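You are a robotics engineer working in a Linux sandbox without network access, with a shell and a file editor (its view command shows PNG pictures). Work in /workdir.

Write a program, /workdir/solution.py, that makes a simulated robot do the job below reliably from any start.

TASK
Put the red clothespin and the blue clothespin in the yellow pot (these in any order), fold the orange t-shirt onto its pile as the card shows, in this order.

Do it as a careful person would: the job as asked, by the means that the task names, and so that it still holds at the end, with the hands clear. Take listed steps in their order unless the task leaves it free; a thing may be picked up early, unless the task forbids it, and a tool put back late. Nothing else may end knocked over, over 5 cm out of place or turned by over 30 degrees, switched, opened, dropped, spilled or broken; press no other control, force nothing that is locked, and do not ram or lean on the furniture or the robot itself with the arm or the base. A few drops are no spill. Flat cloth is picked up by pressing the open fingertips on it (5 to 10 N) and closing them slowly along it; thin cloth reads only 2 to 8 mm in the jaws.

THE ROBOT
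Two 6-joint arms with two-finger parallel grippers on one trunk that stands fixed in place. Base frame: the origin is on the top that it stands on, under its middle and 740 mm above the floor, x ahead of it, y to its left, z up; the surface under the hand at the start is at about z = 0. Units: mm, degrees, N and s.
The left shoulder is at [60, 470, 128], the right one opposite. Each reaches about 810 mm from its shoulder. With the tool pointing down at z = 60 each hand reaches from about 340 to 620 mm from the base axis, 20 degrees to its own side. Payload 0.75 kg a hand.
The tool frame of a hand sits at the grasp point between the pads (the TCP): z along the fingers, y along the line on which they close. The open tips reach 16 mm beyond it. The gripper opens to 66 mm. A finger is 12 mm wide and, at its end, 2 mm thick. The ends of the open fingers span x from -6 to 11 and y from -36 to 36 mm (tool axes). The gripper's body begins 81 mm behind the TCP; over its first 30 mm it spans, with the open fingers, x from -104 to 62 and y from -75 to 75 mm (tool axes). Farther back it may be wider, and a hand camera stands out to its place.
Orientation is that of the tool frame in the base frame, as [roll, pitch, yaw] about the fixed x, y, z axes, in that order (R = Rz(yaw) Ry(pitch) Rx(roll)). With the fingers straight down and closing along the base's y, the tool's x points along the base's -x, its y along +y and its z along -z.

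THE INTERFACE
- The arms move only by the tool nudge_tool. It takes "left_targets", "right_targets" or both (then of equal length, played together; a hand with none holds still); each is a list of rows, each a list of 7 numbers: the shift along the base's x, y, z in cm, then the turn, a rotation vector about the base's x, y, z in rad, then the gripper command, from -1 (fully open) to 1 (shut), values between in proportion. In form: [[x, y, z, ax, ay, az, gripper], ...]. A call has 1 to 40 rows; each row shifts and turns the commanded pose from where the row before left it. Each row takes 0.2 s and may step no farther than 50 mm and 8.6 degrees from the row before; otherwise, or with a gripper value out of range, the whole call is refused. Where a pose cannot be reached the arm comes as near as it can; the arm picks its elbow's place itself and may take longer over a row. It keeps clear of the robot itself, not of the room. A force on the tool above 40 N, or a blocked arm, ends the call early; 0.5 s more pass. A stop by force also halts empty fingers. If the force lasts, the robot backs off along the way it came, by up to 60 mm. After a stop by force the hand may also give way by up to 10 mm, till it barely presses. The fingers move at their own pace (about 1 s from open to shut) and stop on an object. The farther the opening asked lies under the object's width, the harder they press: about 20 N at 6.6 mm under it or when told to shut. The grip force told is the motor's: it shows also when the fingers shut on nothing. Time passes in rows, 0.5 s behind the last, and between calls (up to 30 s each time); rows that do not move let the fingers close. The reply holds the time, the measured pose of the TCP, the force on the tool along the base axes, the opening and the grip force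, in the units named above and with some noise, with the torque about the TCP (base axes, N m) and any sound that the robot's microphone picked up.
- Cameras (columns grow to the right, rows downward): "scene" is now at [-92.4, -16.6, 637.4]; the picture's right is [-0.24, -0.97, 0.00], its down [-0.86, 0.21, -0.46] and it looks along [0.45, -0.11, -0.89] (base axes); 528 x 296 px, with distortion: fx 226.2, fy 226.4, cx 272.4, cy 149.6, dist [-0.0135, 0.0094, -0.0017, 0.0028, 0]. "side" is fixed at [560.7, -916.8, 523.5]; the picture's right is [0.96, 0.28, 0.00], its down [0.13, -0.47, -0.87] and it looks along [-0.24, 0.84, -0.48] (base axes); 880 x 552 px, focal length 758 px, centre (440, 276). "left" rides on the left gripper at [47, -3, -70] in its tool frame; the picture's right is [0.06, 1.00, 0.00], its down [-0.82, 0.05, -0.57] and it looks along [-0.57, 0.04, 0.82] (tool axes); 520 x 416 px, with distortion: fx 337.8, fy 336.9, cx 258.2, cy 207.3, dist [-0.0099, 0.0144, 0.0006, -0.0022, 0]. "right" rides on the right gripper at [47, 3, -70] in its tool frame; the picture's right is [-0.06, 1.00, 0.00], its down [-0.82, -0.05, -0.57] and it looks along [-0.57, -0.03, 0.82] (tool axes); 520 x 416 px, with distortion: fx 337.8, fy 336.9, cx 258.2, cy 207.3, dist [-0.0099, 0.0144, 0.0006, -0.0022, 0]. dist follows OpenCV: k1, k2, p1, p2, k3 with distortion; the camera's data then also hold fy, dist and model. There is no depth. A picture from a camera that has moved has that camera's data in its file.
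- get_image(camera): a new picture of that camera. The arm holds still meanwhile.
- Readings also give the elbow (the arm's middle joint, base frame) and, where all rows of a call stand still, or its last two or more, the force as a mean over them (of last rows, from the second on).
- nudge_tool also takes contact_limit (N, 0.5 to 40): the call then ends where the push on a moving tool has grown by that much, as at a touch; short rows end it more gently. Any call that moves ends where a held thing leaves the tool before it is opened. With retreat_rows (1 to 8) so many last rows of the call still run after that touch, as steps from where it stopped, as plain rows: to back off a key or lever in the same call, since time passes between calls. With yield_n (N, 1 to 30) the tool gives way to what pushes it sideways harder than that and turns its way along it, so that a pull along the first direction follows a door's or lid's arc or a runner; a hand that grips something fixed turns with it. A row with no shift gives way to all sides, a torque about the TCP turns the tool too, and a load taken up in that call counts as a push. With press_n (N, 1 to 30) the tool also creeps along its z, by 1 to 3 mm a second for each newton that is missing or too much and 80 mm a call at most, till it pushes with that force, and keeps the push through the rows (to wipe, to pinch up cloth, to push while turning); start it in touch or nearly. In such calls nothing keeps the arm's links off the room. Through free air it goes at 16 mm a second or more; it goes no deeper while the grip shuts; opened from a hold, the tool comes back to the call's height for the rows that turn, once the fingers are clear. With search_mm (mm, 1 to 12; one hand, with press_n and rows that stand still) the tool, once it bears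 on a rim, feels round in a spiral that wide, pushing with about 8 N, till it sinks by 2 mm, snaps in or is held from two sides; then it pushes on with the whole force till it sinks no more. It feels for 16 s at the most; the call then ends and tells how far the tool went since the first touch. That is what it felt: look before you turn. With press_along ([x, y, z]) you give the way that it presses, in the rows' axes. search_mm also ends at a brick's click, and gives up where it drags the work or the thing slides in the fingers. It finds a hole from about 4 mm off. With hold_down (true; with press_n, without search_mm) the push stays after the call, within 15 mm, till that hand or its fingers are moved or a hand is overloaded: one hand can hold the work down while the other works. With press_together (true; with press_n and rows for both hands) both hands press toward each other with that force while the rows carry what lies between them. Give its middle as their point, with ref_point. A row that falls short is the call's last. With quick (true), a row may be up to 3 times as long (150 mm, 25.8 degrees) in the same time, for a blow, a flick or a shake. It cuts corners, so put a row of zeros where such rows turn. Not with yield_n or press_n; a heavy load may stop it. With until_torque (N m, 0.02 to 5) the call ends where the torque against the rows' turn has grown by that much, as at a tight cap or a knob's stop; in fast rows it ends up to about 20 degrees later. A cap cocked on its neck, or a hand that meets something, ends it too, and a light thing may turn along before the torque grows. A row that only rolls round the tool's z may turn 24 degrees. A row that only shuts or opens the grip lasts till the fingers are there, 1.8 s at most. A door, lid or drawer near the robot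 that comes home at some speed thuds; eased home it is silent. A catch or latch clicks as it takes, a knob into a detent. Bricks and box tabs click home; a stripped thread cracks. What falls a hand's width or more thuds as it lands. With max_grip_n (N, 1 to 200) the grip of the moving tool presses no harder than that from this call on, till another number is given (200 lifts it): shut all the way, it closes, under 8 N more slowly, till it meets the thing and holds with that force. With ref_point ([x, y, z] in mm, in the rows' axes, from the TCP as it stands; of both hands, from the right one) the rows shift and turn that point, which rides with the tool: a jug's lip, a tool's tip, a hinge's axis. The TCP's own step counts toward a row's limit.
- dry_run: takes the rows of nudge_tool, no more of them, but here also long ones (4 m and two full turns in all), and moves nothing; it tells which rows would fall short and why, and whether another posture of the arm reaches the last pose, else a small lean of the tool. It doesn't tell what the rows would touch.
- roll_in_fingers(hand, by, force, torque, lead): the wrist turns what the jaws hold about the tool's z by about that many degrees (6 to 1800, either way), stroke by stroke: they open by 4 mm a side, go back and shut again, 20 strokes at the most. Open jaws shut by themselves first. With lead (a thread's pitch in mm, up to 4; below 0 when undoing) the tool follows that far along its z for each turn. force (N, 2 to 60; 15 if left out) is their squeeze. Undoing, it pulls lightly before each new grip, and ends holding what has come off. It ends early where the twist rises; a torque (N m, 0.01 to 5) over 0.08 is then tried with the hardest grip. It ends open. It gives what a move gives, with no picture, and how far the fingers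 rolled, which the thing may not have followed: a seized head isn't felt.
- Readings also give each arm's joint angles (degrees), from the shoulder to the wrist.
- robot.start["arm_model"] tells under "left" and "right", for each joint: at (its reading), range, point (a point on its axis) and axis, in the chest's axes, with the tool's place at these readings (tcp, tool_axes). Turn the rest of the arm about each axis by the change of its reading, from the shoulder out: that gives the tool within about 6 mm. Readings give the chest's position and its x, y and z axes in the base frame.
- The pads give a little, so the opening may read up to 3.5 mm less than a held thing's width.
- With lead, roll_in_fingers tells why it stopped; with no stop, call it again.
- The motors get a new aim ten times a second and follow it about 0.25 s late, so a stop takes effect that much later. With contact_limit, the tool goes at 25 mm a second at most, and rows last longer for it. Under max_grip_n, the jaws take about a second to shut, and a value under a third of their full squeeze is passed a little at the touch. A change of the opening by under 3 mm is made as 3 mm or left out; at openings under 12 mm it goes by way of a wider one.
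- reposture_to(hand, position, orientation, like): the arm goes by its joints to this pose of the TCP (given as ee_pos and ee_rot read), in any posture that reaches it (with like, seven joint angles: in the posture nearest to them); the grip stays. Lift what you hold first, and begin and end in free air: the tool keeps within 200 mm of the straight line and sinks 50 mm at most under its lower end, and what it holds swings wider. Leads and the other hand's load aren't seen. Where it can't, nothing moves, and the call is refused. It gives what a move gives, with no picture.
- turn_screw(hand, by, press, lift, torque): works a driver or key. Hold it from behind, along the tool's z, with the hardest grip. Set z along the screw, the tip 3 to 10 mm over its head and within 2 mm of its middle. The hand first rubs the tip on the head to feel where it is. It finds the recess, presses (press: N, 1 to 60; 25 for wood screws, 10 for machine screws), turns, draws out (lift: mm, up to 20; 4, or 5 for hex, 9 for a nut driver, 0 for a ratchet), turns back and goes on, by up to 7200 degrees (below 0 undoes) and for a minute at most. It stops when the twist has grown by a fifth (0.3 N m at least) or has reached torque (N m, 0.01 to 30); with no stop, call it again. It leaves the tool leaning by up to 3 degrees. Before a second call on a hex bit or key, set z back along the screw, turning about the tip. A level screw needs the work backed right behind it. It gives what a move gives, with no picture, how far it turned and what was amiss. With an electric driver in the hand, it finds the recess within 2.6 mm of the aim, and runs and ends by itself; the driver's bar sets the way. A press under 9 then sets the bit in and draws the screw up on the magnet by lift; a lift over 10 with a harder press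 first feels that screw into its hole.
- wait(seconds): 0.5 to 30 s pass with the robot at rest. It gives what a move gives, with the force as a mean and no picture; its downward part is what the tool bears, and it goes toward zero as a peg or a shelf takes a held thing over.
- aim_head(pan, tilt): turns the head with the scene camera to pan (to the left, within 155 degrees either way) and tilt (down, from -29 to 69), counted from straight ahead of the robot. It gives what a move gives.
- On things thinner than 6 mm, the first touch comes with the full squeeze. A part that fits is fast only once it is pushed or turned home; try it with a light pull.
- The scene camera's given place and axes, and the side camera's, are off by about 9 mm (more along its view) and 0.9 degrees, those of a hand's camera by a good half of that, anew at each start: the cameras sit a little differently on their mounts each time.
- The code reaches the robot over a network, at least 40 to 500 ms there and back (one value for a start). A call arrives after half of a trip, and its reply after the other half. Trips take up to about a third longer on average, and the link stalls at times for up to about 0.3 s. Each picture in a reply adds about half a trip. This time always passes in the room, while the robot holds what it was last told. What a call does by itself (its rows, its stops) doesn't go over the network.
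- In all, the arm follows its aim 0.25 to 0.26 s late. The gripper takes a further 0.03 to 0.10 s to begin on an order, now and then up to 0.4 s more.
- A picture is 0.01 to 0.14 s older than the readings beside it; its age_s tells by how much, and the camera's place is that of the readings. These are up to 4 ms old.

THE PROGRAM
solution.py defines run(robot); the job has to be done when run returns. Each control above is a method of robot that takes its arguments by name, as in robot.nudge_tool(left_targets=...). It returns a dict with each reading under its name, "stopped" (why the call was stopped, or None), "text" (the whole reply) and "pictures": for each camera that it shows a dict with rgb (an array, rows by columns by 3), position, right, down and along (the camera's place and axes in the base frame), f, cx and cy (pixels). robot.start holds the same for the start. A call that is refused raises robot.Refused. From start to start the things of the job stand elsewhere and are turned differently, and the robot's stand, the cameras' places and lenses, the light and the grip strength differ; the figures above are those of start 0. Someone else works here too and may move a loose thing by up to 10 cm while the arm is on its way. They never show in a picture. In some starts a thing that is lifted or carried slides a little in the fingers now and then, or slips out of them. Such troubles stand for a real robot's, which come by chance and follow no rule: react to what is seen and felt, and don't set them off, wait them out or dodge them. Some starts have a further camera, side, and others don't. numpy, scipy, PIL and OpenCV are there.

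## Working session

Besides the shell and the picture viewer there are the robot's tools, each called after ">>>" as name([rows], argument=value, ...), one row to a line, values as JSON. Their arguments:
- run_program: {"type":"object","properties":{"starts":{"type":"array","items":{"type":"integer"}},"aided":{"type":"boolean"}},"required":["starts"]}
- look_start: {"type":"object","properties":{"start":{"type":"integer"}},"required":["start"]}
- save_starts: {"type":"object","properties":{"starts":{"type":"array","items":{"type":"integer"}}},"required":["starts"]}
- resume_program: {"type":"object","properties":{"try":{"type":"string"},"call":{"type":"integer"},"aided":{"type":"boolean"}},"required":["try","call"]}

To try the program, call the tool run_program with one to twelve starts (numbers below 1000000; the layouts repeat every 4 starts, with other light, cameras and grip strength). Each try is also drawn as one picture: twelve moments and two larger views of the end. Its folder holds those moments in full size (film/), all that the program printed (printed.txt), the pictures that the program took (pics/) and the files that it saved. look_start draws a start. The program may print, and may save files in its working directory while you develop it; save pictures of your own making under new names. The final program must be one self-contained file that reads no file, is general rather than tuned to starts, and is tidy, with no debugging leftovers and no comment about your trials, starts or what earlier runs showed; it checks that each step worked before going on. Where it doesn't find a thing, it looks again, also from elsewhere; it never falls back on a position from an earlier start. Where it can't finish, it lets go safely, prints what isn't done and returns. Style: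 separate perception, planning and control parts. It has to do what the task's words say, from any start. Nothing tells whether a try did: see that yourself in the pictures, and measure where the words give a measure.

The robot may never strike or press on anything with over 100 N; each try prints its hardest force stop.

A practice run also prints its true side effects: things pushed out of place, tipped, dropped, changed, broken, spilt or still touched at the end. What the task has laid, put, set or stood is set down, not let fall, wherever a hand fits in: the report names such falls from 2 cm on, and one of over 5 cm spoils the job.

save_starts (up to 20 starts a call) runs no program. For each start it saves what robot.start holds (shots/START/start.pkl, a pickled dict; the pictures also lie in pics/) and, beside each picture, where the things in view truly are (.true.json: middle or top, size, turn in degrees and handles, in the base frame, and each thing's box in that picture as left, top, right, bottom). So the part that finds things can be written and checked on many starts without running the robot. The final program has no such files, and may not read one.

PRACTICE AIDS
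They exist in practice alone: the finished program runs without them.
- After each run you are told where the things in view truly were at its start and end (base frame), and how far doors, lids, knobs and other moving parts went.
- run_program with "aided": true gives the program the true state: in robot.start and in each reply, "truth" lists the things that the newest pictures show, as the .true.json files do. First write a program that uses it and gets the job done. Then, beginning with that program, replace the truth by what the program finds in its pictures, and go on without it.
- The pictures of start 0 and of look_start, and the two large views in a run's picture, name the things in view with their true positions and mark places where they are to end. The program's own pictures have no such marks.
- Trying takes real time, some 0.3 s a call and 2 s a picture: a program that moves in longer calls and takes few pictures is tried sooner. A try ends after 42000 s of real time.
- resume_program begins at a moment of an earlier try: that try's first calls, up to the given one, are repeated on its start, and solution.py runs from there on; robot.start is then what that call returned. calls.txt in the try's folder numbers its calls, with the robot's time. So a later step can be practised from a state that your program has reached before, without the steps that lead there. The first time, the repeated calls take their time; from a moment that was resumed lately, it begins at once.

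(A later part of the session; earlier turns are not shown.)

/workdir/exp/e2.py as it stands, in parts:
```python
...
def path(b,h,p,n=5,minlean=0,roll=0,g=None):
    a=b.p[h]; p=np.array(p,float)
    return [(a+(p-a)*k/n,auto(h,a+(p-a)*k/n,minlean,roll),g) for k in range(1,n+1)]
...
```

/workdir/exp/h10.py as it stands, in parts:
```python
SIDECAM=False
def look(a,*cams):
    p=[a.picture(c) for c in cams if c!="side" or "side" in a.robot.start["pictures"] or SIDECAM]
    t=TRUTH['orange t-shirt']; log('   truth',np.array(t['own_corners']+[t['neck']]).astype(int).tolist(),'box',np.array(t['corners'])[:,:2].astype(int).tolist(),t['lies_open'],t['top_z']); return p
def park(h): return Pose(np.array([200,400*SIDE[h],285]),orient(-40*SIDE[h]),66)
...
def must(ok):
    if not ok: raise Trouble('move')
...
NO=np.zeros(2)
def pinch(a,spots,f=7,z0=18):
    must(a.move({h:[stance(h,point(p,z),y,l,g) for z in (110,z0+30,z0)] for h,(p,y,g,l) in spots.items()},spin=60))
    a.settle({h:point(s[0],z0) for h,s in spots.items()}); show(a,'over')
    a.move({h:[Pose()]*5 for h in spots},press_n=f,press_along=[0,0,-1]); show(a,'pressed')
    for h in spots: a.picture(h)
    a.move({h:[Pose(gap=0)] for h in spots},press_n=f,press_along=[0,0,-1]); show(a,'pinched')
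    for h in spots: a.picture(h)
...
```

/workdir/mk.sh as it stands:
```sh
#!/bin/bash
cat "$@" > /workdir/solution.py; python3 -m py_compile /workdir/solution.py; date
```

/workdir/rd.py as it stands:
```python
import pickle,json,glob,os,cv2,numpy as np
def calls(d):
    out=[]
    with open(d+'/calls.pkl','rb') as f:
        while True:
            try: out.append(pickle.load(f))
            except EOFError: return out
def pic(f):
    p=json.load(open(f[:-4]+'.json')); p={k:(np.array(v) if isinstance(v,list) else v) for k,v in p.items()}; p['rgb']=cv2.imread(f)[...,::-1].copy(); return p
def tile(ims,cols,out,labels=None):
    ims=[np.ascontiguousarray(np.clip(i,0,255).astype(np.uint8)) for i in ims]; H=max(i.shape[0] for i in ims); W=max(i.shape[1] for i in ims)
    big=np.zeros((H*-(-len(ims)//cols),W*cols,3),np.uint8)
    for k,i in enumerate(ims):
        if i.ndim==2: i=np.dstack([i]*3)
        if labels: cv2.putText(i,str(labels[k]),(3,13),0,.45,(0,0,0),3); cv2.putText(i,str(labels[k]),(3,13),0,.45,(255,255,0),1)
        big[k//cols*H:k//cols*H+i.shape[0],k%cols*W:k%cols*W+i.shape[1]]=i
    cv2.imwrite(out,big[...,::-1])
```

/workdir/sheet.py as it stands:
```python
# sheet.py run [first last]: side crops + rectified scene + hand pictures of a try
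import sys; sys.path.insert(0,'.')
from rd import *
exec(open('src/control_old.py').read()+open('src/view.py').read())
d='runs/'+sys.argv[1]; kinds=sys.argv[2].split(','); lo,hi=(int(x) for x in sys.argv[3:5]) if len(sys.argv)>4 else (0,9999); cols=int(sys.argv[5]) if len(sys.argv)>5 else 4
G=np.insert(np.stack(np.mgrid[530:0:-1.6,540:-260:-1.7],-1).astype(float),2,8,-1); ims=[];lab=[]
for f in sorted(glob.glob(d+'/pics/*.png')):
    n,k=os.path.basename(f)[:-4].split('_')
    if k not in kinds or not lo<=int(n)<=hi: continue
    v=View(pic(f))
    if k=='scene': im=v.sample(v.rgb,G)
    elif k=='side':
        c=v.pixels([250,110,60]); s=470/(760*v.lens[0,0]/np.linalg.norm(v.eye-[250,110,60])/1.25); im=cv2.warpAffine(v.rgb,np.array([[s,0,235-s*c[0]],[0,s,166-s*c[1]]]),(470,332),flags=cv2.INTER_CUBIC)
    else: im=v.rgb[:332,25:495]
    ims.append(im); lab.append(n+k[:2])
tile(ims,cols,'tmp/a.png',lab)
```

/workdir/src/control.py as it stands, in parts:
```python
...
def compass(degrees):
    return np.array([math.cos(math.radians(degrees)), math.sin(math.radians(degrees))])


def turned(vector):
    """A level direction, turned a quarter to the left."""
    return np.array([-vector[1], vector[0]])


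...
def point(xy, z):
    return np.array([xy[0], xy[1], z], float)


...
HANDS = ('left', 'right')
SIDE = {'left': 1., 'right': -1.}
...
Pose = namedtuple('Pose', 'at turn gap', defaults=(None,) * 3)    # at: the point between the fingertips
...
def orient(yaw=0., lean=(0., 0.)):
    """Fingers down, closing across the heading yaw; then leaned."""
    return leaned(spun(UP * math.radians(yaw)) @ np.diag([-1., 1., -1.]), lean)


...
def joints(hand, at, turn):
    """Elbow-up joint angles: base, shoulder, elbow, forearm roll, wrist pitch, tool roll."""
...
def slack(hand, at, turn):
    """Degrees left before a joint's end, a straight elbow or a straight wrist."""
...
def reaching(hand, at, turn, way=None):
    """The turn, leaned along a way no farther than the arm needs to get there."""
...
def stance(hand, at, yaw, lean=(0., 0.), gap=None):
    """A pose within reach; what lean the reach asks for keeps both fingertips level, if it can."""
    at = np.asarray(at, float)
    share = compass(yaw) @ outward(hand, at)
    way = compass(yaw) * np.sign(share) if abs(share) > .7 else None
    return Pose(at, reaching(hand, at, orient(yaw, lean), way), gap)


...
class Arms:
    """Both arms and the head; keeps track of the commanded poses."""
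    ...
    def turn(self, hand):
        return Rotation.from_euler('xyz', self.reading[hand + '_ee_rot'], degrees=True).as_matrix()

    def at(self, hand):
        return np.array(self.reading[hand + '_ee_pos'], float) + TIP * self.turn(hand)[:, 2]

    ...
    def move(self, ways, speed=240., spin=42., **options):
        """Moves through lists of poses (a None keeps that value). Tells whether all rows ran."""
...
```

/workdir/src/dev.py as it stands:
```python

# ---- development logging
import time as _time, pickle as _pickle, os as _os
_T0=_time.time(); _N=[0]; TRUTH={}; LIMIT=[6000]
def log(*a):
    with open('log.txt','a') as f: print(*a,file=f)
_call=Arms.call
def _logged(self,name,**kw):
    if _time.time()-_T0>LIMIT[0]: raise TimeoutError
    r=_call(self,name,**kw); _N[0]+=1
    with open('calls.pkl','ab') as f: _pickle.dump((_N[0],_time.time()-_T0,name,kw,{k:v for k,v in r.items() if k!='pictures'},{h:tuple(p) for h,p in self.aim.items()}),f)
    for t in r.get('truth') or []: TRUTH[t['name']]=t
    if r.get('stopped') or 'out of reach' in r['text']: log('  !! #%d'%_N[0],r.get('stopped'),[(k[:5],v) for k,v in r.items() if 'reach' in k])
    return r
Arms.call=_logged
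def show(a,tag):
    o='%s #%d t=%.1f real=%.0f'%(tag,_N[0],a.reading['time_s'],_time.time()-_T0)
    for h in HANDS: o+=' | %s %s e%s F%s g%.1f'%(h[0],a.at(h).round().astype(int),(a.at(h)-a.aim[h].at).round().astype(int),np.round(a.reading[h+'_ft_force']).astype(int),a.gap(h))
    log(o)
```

View /workdir/tmp/b1.png

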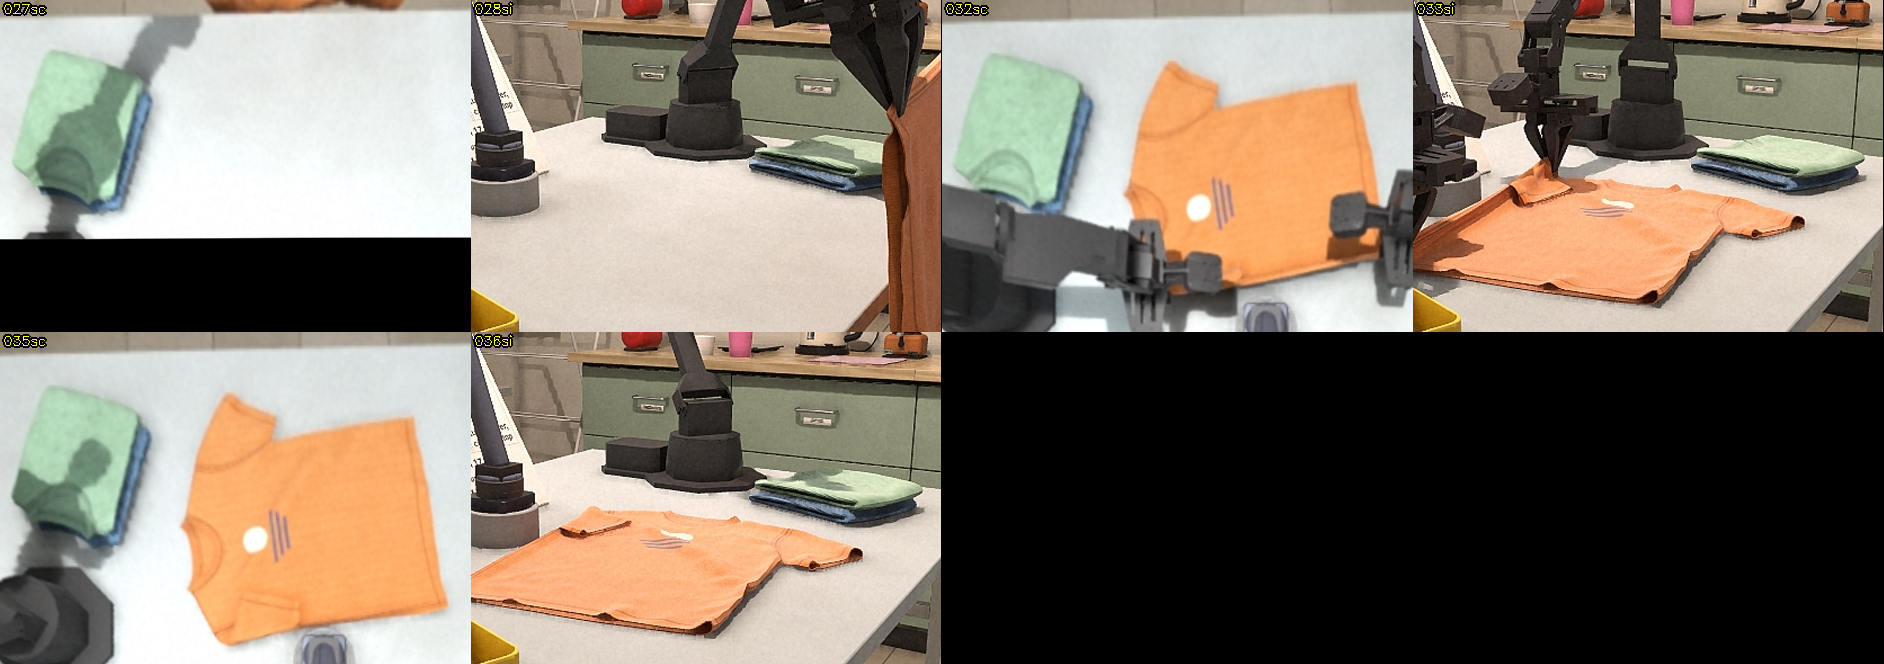

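View /workdir/tmp/b2.png

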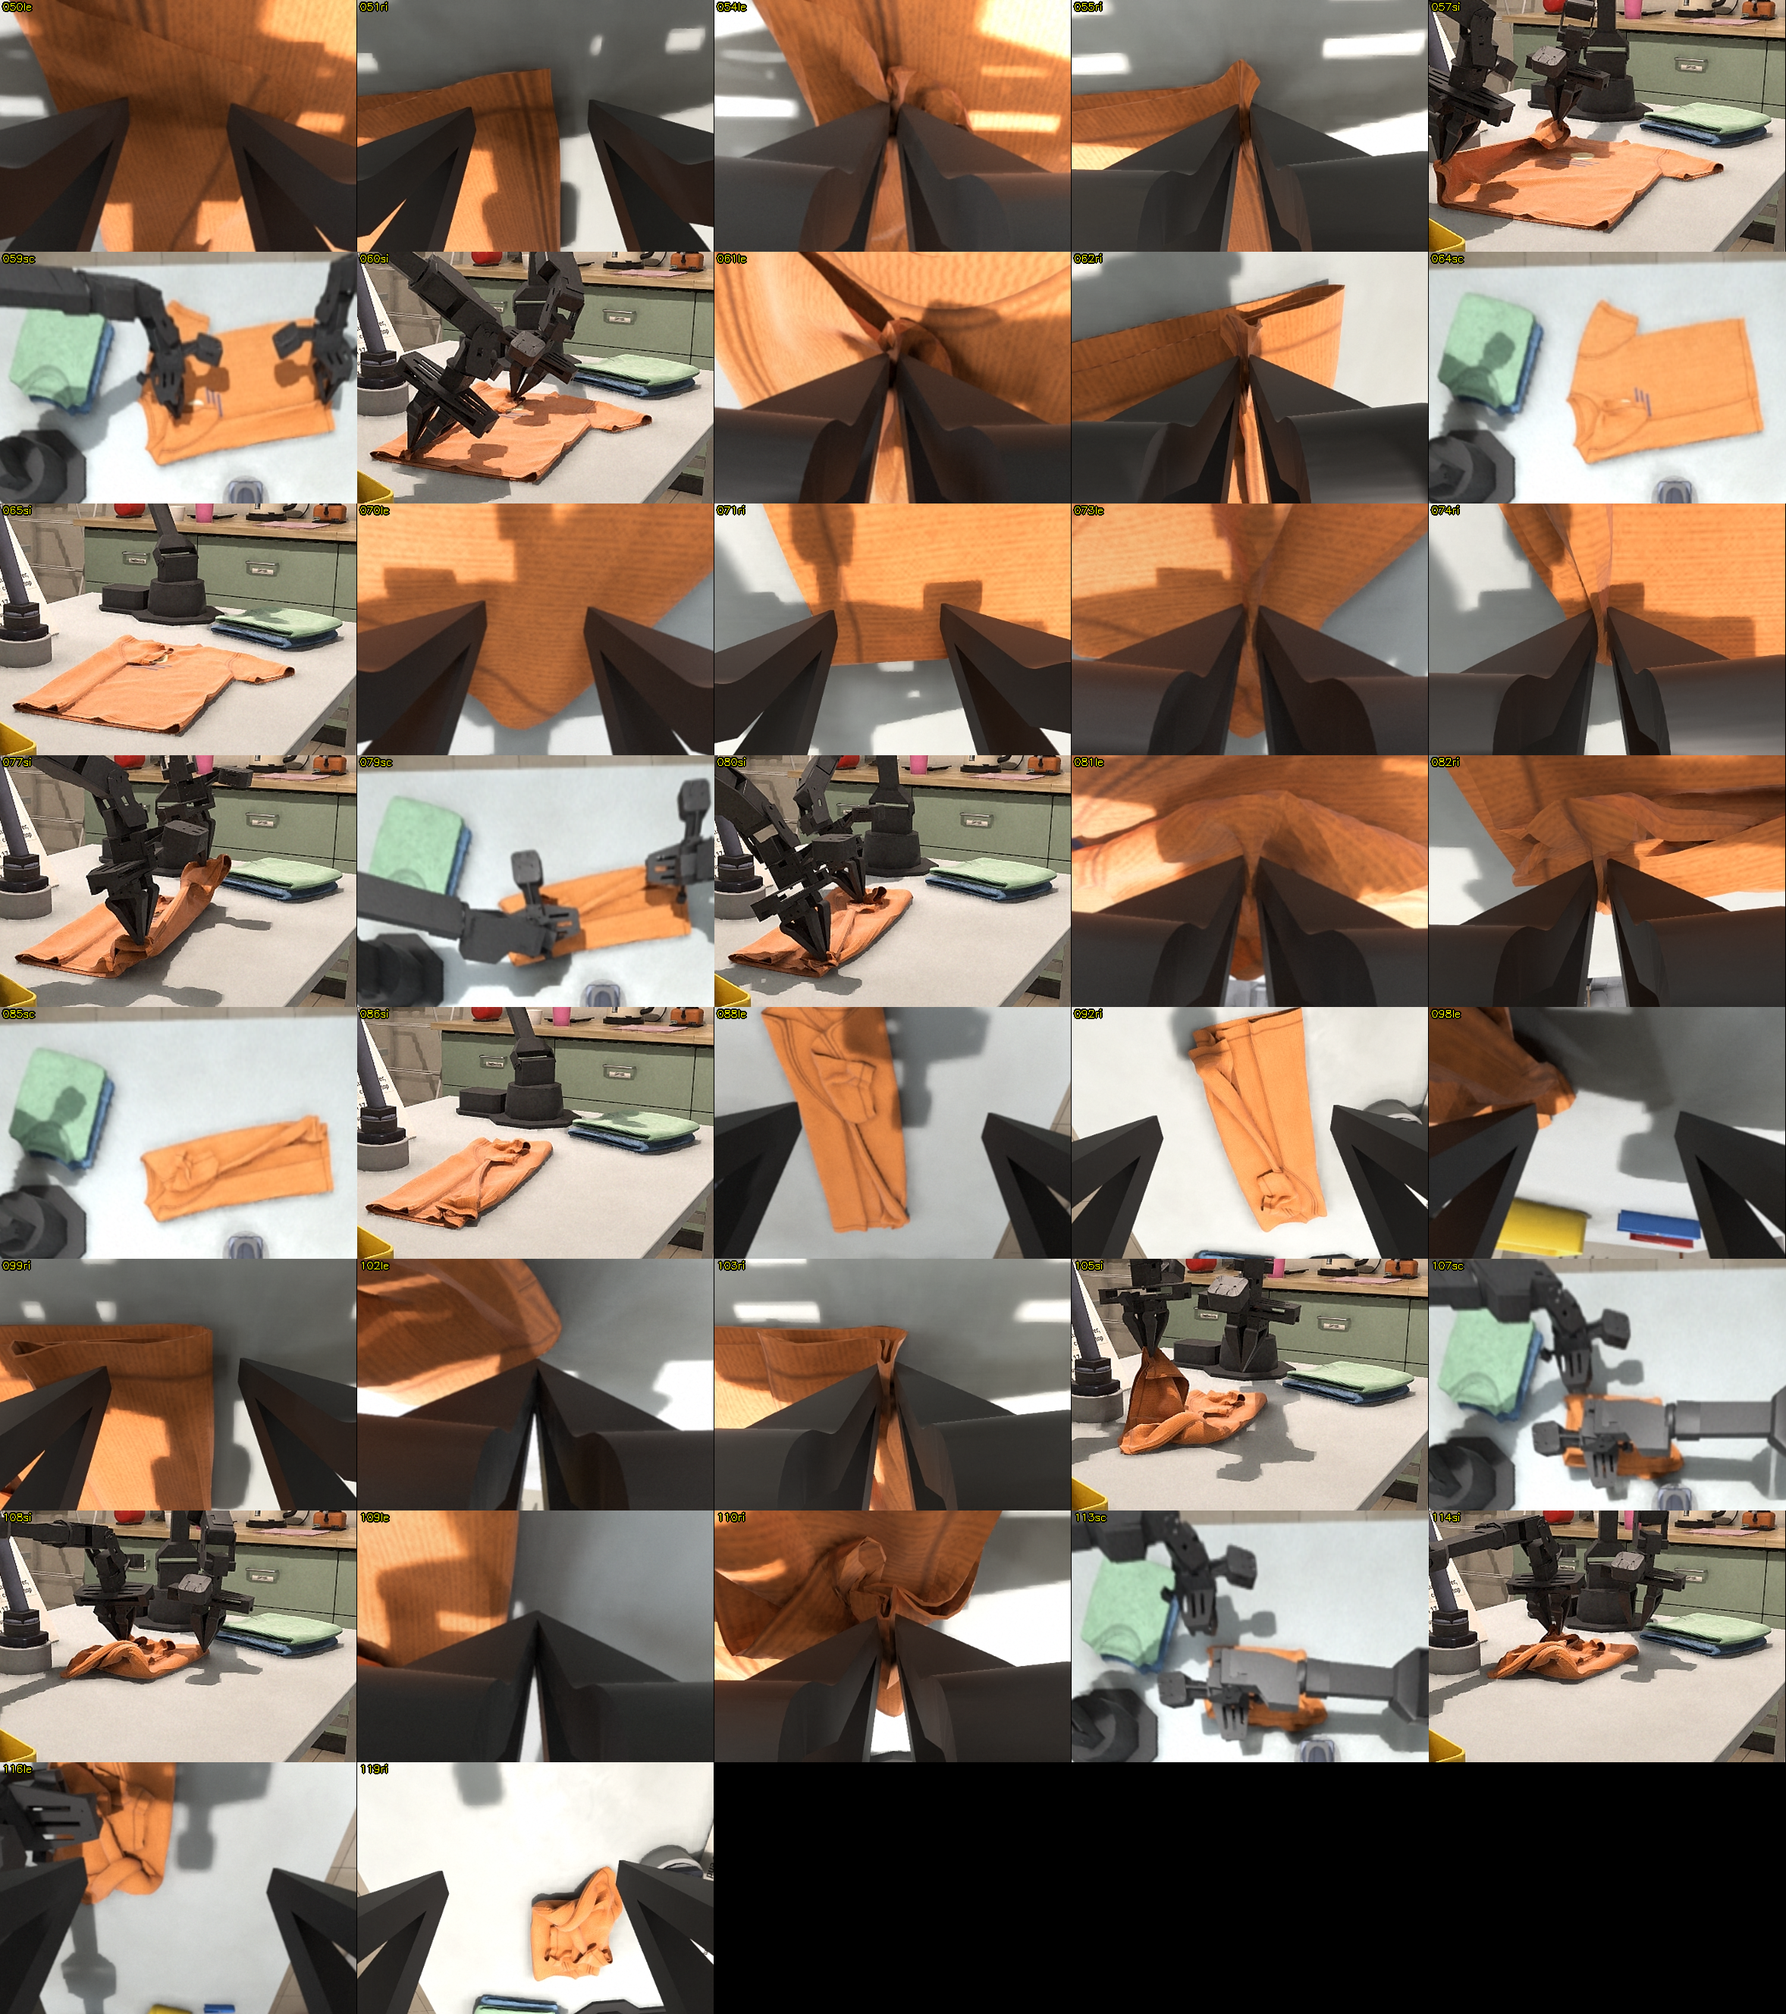

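```bash
cd /workdir; python3 sheet.py 012_start9 scene,side,left,right 0 999 4; cut -c1-250 runs/012_start9/log.txt
```

```text
over #2 t=82.9 real=563 | l [415 151  28] e[ -1   6 -10] F[-6  5  0] g43.7 | r [ 377 -150   29] e[ -3  -6 -11] F[-4 -7  1] g44.0
pressed #3 t=84.6 real=587 | l [418 147  20] e[0 0 0] F[ 2 -1  7] g43.7 | r [ 380 -147   18] e[0 0 0] F[1 0 3] g44.0
pinched #6 t=91.9 real=714 | l [417 144  19] e[0 0 0] F[ 2 -4  9] g1.9 | r [ 378 -145   17] e[0 0 0] F[-3 -2  9] g4.1
   truth [[239, -192, 8], [331, -169, 43], [317, 142, 98], [218, 164, 9], [194, 225, 2]] box [[334, -184], [328, 218], [98, 203], [168, -203]] 0.6 103.0 {}
folded #11 t=96.9 real=798 | l [192 116  30] e[ 3  3 -2] F[ 1 -1  3] g1.9 | r [ 277 -165   28] e[ 1 -1 -4] F[1 1 3] g4.1
   truth [[233, -195, 8], [281, -178, 19], [198, 118, 36], [218, 164, 8], [194, 225, 2]] box [[320, -190], [283, 232], [99, 202], [162, -203]] 0.52 42.0 {}
   truth [[233, -195, 8], [271, -177, 18], [189, 117, 41], [218, 164, 6], [194, 225, 2]] box [[323, -188], [283, 232], [99, 202], [162, -203]] 0.53 44.0 {}
   box [216.  10.] -83 429 199
   rows [(20, -82, 84), (65, -81, 90), (110, -80, 92), (155, -79, 97), (200, -80, 99), (245, -79, 104), (290, -82, 105), (335, -85, 105), (380, -89, 100)] v -17.0 413.0
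over #19 t=106.3 real=871 | l [ 314 -169   33] e[  0   7 -18] F[-8 17  0] g50.0 | r [ 174 -192   34] e[ 2 -1 -4] F[0 0 3] g50.0
pressed #20 t=108.0 real=895 | l [ 315 -171   25] e[0 0 0] F[1 0 4] g50.0 | r [ 174 -191   20] e[0 0 0] F[0 0 2] g50.0
pinched #23 t=120.2 real=1131 | l [ 304 -180   25] e[0 0 0] F[-5  5  9] g4.4 | r [ 177 -190   19] e[0 0 0] F[ 2 -2  8] g5.9
   truth [[186, -23, 126], [259, 14, 122], [194, 107, 40], [224, 155, 6], [199, 216, 2]] box [[322, -2], [289, 222], [100, 189], [147, -34]] 0.32 153.0 {}
folded #28 t=126.5 real=1254 | l [258 209  37] e[ 6  4 -5] F[-3 -3  3] g4.1 | r [126 178  33] e[11 -4 -9] F[ 2 -2  3] g3.7
   truth [[169, 173, 16], [241, 214, 24], [187, 137, 19], [223, 160, 5], [200, 220, 2]] box [[317, 72], [270, 238], [97, 194], [137, 50]] 0.24 49.0 {}
   truth [[173, 194, 32], [233, 245, 37], [188, 138, 19], [224, 161, 5], [202, 221, 2]] box [[316, 71], [272, 259], [111, 226], [137, 51]] 0.25 54.0 {}
   box [201. 140.] -78 204 193
   rows [(245, -67, 110), (290, -80, 107), (335, -86, 105), (380, -88, 100), (425, 34, 95)] v 232.0 433.0
```

View /workdir/tmp/a.png

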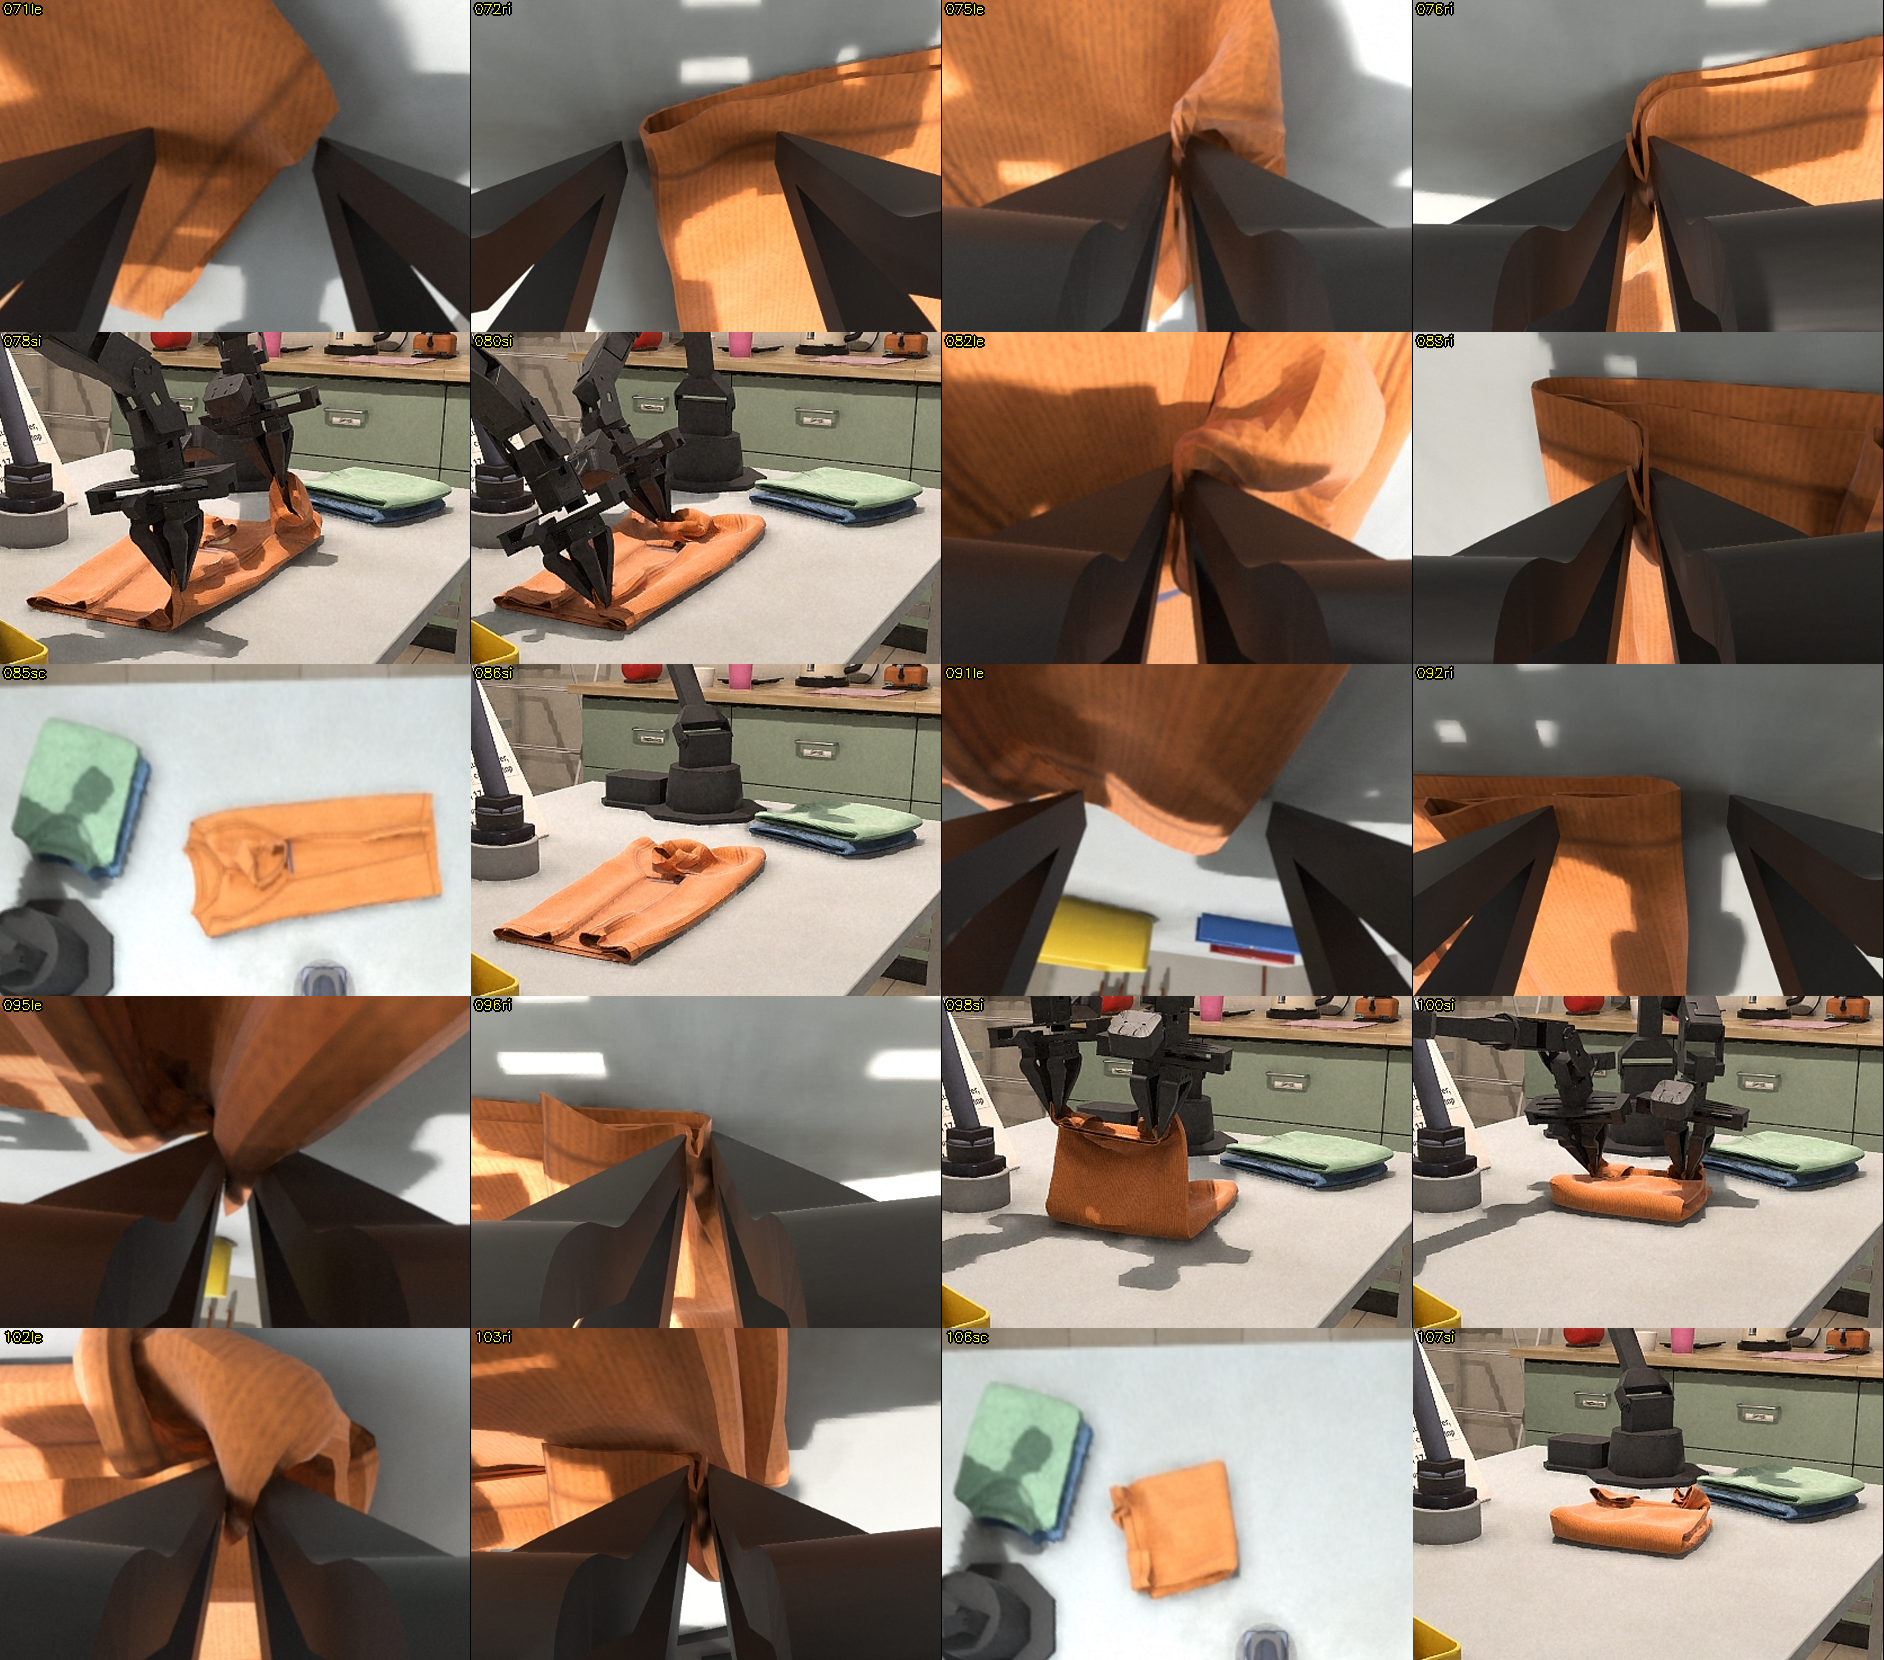

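```bash
cd /workdir
cat > exp/e16.py <<'E'
def pair(mid,z,head,half,inl,lean=NO,gap=None):
    d=compass(head)
    return {h:stance(h,point(mid-SIDE[h]*d*half,z),head,SIDE[h]*d*inl+lean,gap) for h in HANDS}
def both(a,ps,**k): return a.move({h:[p[h] for p in ps] for h in HANDS},**k)
def go(robot):
    global SIDECAM; SIDECAM=True
    a=Arms(robot); a.aim={h:park(h) for h in HANDS}
    mid=np.array([226.,5]); d=compass(7); v=turned(d); half=72; hang=218
    pinch(a,{h:(mid-SIDE[h]*d*half+v*9,7,54,SIDE[h]*d*16+v*20) for h in HANDS},z0=34)
    must(both(a,[pair(mid+v*25,90,7,half,18),pair(mid+v*60,190,7,half,18),pair(mid+v*60,hang+35,7,half,18)],speed=170)); show(a,'up'); look(a,'side')
    e=np.array([110.,-150]); t=compass(0)
    must(both(a,[pair(mid+v*60+(e-mid-v*60)*f,hang+35,7-97*f,half,18) for f in (.25,.5,.75,1)],speed=170)); show(a,'there'); look(a,'side','scene')
    way=[pair(np.array([x,-150.]),z,-90,half,18,-t*l) for x,z,l in ((135,215,0),(195,140,10),(290,80,25),(385,22,40))]
    must(both(a,way[:2],speed=130)); look(a,'side')
    must(both(a,way[2:],speed=130)); show(a,'laid'); look(a,'side','left','right')
    n=point(t,0)
    a.move({h:[Pose(gap=30),Pose(a.aim[h].at+[0,0,8]+n*30),Pose(a.aim[h].at+[0,SIDE[h]*30,120]+n*40),park(h)] for h in HANDS},spin=60)
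    look(a,'scene','side')
    a.move({'right':[stance('right',[220,-150,260],0,NO,66)]},speed=300,spin=60); look(a,'right')
    a.move({'right':[park('right')]},speed=300,spin=60)
E
./mk.sh src/control.py src/view.py src/see.py src/dev.py exp/h10.py exp/e16.py
cat > tmp/k1.py <<'E'
import sys; sys.path.insert(0,'.')
exec(open('solution.py').read())
mid=np.array([226.,5]); d=compass(7); v=turned(d); half=72; t=compass(0)
def rep(ps):
    for h,p in ps.items(): print(h,p.at.round(),(p.turn[:,2]).round(2),joints(h,p.at,p.turn).round(),round(slack(h,p.at,p.turn)),end=' | ')
    print()
rep({h:stance(h,point(mid-SIDE[h]*d*half+v*9,15),7,SIDE[h]*d*16+v*20) for h in HANDS})
rep(pair(np.array([110,-150.]),253,-90,half,18))
for x,z,l in ((135,215,0),(195,140,10),(290,80,25),(385,22,40)): rep(pair(np.array([x,-150.]),z,-90,half,18,-t*l))
E
python3 tmp/k1.py
```

```text
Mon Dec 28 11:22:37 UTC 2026
left [153.   5.  15.] [ 0.23  0.37 -0.9 ] [-85.  46.  60. -15.  95.  94.] 24 | right [296.  23.  15.] [-0.31  0.3  -0.9 ] [ 55.  41.  69. -27.  68. -38.] 29 | 
left [110. -78. 253.] [ 0.   -0.31 -0.95] [-84.  30.  41.   2.  91.  -6.] 7 | right [ 110. -222.  253.] [-0.    0.31 -0.95] [  75.  -32.  114.   -5.   81. -165.] 10 | 
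left [135. -78. 215.] [ 0.   -0.31 -0.95] [-81.  28.  52.   3.  83.  -9.] 18 | right [ 135. -222.  215.] [-0.    0.31 -0.95] [  68.  -31.  120.   -7.   74. -157.] 18 | 
left [195. -78. 140.] [-0.17 -0.31 -0.94] [-70.  32.  59.  16.  75. -22.] 25 | right [ 195. -222.  140.] [-0.17  0.31 -0.94] [  47.  -18.  125.  -21.   68. -129.] 45 | 
left [290. -78.  80.] [-0.42 -0.36 -0.84] [-56.  50.  42.  33.  84. -38.] 8 | right [ 290. -222.   80.] [-0.42  0.3  -0.86] [  30.    9.  110.  -29.   76. -109.] 49 | Traceback (most recent call last):
  File "/workdir/tmp/k1.py", line 9, in <module>
    for x,z,l in ((135,215,0),(195,140,10),(290,80,25),(385,22,40)): rep(pair(np.array([x,-150.]),z,-90,half,18,-t*l))
                                                                     ~~~^^^^^^^^^^^^^^^^^^^^^^^^^^^^^^^^^^^^^^^^^^^^^^
  File "/workdir/tmp/k1.py", line 5, in rep
    for h,p in ps.items(): print(h,p.at.round(),(p.turn[:,2]).round(2),joints(h,p.at,p.turn).round(),round(slack(h,p.at,p.turn)),end=' | ')
                                                                       ^^^^^^^^^^^^^^^^^^^^^^^^^^^
AttributeError: 'NoneType' object has no attribute 'round'
```

```bash
cd /workdir; python3 - <<'E'
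s=open('src/control.py').read()
s=s.replace("""    return Pose(at, reaching(hand, at, orient(yaw, lean), way), gap)
""","""    turn = reaching(hand, at, orient(yaw, lean), way)
    return Pose(at, turn if slack(hand, at, turn) > 5 else reaching(hand, at, orient(yaw, lean)), gap)
""")
open('src/control.py','w').write(s)
E
./mk.sh src/control.py src/view.py src/see.py src/dev.py exp/h10.py exp/e16.py; python3 tmp/k1.py | tail -2
```

```text
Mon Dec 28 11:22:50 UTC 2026
left [290. -78.  80.] [-0.42 -0.36 -0.84] [-56.  50.  42.  33.  84. -38.] 8 | right [ 290. -222.   80.] [-0.42  0.3  -0.86] [  30.    9.  110.  -29.   76. -109.] 49 | 
left [385. -78.  22.] [-0.42 -0.64 -0.64] [-45.  60.  42.  52.  73. -73.] 8 | right [ 385. -222.   22.] [-0.63  0.28 -0.72] [  22.   39.   80.  -30.   94. -105.] 31 | 
```

>>> resume_program(try="016_start9", call=82, aided=true)

```text
start 9: the program ran to its end; ended at 152 s after 25 calls; force stops 0; side effects: none; picture: runs/019_start9/film.png
truly, at the start (base frame, mm): red clothespin middle [408.0, -382.0, 9.0], turned 75.0 degrees; yellow pot top [251.0, -377.0, 4.0], turned 71.0 degrees; blue clothespin middle [385.0, -325.0, 9.0], turned 90.0 degrees; orange t-shirt middle [284.0, -12.0, 34.0], its own corners (two of the hem, then the upper outer ends) [[278.0, -53.0, 1.0], [258.0, -3.0, 2.0], [277.0, 103.0, 1.0], [343.0, -50.0, 1.0]], the middle of its top edge [276.0, 24.0, 44.0], 18% lying open; folded green t-shirt middle [318.0, 414.0, 31.0], turned 73.0 degrees; folded blue t-shirt middle [308.0, 412.0, 10.0], turned 70.0 degrees; pot middle [251.0, -377.0, 20.0], turned 71.0 degrees
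truly, at the end (base frame, mm): red clothespin middle [408.0, -382.0, 9.0], turned 75.0 degrees; yellow pot top [251.0, -377.0, 4.0], turned 71.0 degrees; blue clothespin middle [385.0, -325.0, 9.0], turned 90.0 degrees; orange t-shirt middle [298.0, -148.0, 15.0], its own corners (two of the hem, then the upper outer ends) [[245.0, -48.0, 6.0], [247.0, -215.0, 8.0], [270.0, -139.0, 1.0], [213.0, -135.0, 1.0]], the middle of its top edge [163.0, -149.0, 2.0], 33% lying open; folded green t-shirt middle [318.0, 414.0, 31.0], turned 73.0 degrees; pot middle [251.0, -377.0, 20.0], turned 71.0 degrees; folded blue t-shirt middle [308.0, 412.0, 10.0], turned 70.0 degrees
truly, parts that move: green mailer front wall turns from 90 (shut) to 0 (open) degrees: 0 at the start, 0 to 0 on the way, 0 at the end
```

```bash
cd /workdir; cat runs/019_start9/log.txt; python3 sheet.py 019_start9 scene,side,left,right 0 999 4
```

```text
over #2 t=125.7 real=61 | l [152   5  33] e[ 6 -1 13] F[ 0 -4  3] g54.0 | r [293  22  31] e[-7 -1  2] F[-4 -7  2] g54.0
pressed #3 t=127.4 real=86 | l [152   5  18] e[0 0 0] F[ 1 -2  3] g54.0 | r [295  24  18] e[0 0 0] F[0 1 2] g54.0
pinched #6 t=130.3 real=165 | l [153   5  15] e[0 0 0] F[ 1 -6 10] g5.9 | r [297  26   6] e[0 0 0] F[0 0 7] g6.7
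up #9 t=133.3 real=244 | l [146  54 241] e[ -1  -1 -12] F[ 1  8 -5] g5.5 | r [289  74 229] e[ -1   1 -24] F[ 8 14  5] g6.3
   truth [[142, 69, 76], [285, 91, 75], [201, 74, 105], [236, 55, 72], [224, 51, 6]] box [[310, 70], [287, 130], [113, 95], [136, 31]] 0.09 259.0
there #11 t=137.4 real=346 | l [106 -77 241] e[ -4   1 -12] F[-1 16 -7] g5.2 | r [ 112 -222  248] e[ 2  0 -5] F[3 3 2] g5.9
   truth [[122, -77, 72], [114, -208, 87], [123, -143, 107], [83, -161, 60], [79, -178, 12]] box [[148, -223], [157, -66], [82, -76], [90, -243]] 0.1 267.0
   truth [[145, -74, 2], [174, -207, 2], [188, -154, 3], [131, -162, 3], [89, -182, 2]] box [[222, -225], [211, -59], [66, -81], [93, -264]] 0.2 159.0
laid #16 t=142.7 real=493 | l [374 -82  25] e[-11  -4   3] F[-6  6  8] g5.2 | r [ 380 -224   15] e[-5 -2 -7] F[-8 -3  2] g5.5
   truth [[230, -58, 8], [247, -221, 7], [264, -145, 1], [206, -149, 2], [157, -169, 2]] box [[393, -242], [375, -73], [175, -63], [168, -257]] 0.32 37.0
   truth [[245, -48, 6], [247, -215, 8], [270, -139, 1], [213, -135, 1], [163, -149, 2]] box [[404, -72], [184, -54], [165, -238], [399, -243]] 0.33 37.0
   truth [[245, -48, 6], [247, -215, 8], [270, -139, 1], [213, -135, 1], [163, -149, 2]] box [[404, -72], [184, -54], [165, -238], [399, -243]] 0.33 37.0
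```

View /workdir/tmp/a.png

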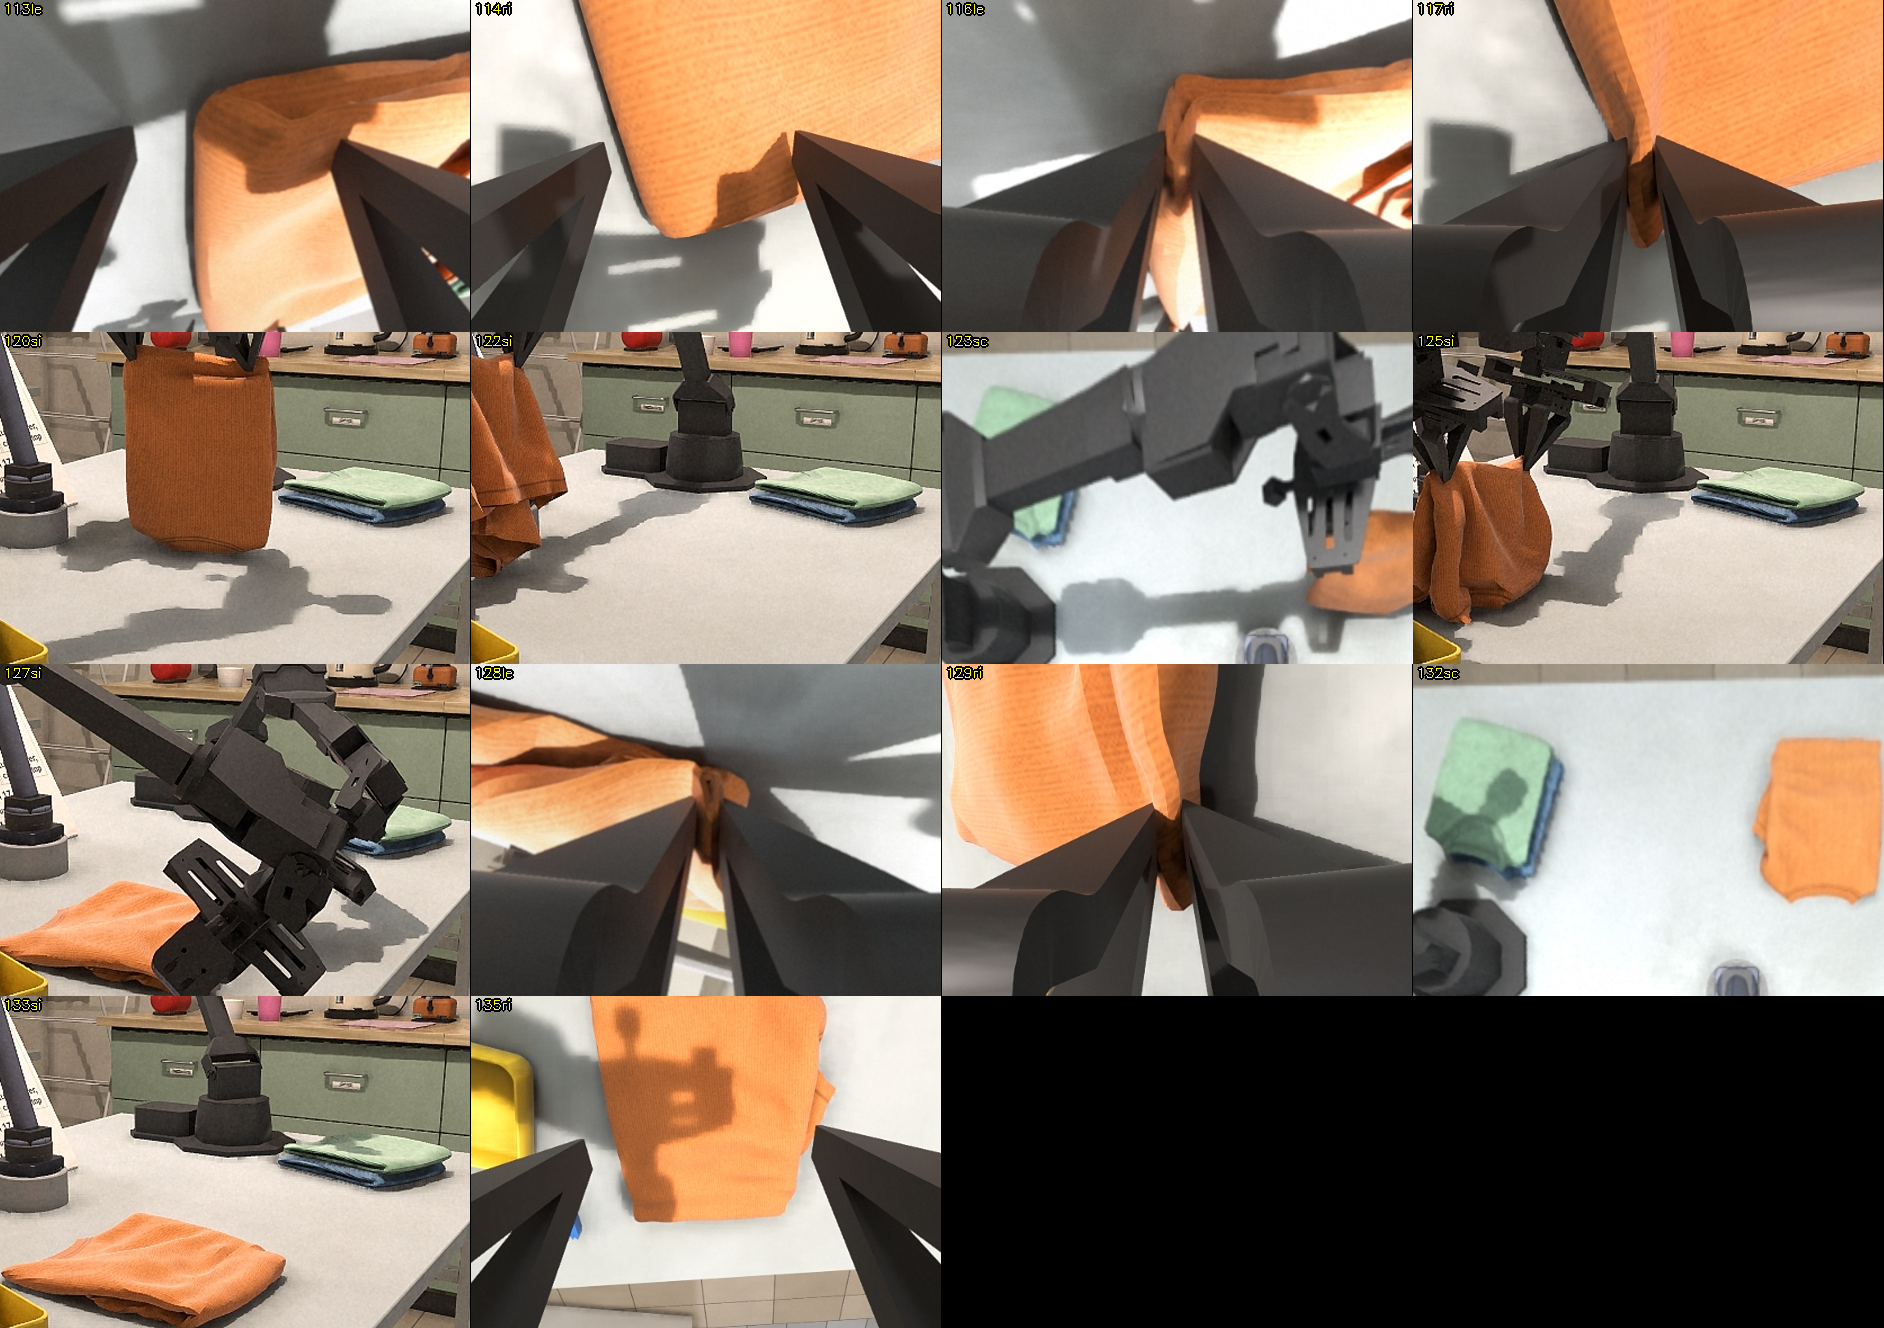

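```bash
cd /workdir; grep -h truth runs/015_start9/log.txt | cut -c1-200| head -4; grep -h truth runs/016_start9/log.txt | cut -c1-200| head -3; python3 - <<'E'
import cv2,numpy as np
ims=[]
for r,n,(x,y) in (('019',122,(60,120)),('019',125,(100,180)),('019',133,(130,300)),('018',123,(120,100))):
    im=cv2.imread(f'runs/{r}_start9/pics/{n}_side.png'); ims.append(im)
cv2.imwrite('tmp/a.png',np.vstack([np.hstack(ims[:2]),np.hstack(ims[2:])]))
E
```

```text
   truth [[194, -61, 114], [254, -29, 123], [190, 115, 40], [219, 162, 6], [195, 224, 2]] box [[320, -28], [284, 230], [99, 201], [145, -66]] 0.36 139.0 {}
   truth [[175, 80, 27], [238, 126, 45], [189, 119, 13], [219, 163, 6], [195, 224, 2]] box [[317, 15], [284, 230], [99, 200], [133, -6]] 0.3 54.0 {}
   truth [[176, 99, 34], [232, 180, 26], [188, 119, 16], [219, 163, 6], [195, 224, 2]] box [[318, 15], [284, 230], [95, 196], [134, -7]] 0.3 57.0 {}
   truth [[176, 99, 34], [232, 180, 26], [188, 119, 16], [219, 163, 6], [195, 224, 2]] box [[318, 15], [284, 230], [95, 196], [134, -7]] 0.3 57.0 {}
   truth [[176, 99, 34], [232, 180, 26], [188, 119, 16], [219, 163, 6], [195, 224, 2]] box [[318, 15], [284, 230], [95, 196], [134, -7]] 0.3 57.0
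   truth [[144, 231, 84], [243, 229, 83], [217, 212, 67], [173, 175, 60], [181, 180, 57]] box [[267, 224], [135, 236], [132, 147], [237, 96]] 0.12 303.0
   truth [[249, 492, 54], [236, 404, 54], [230, 442, 52], [175, 453, 28], [193, 475, 24]] box [[258, 496], [151, 518], [130, 381], [231, 391]] 0.12 271.0
```

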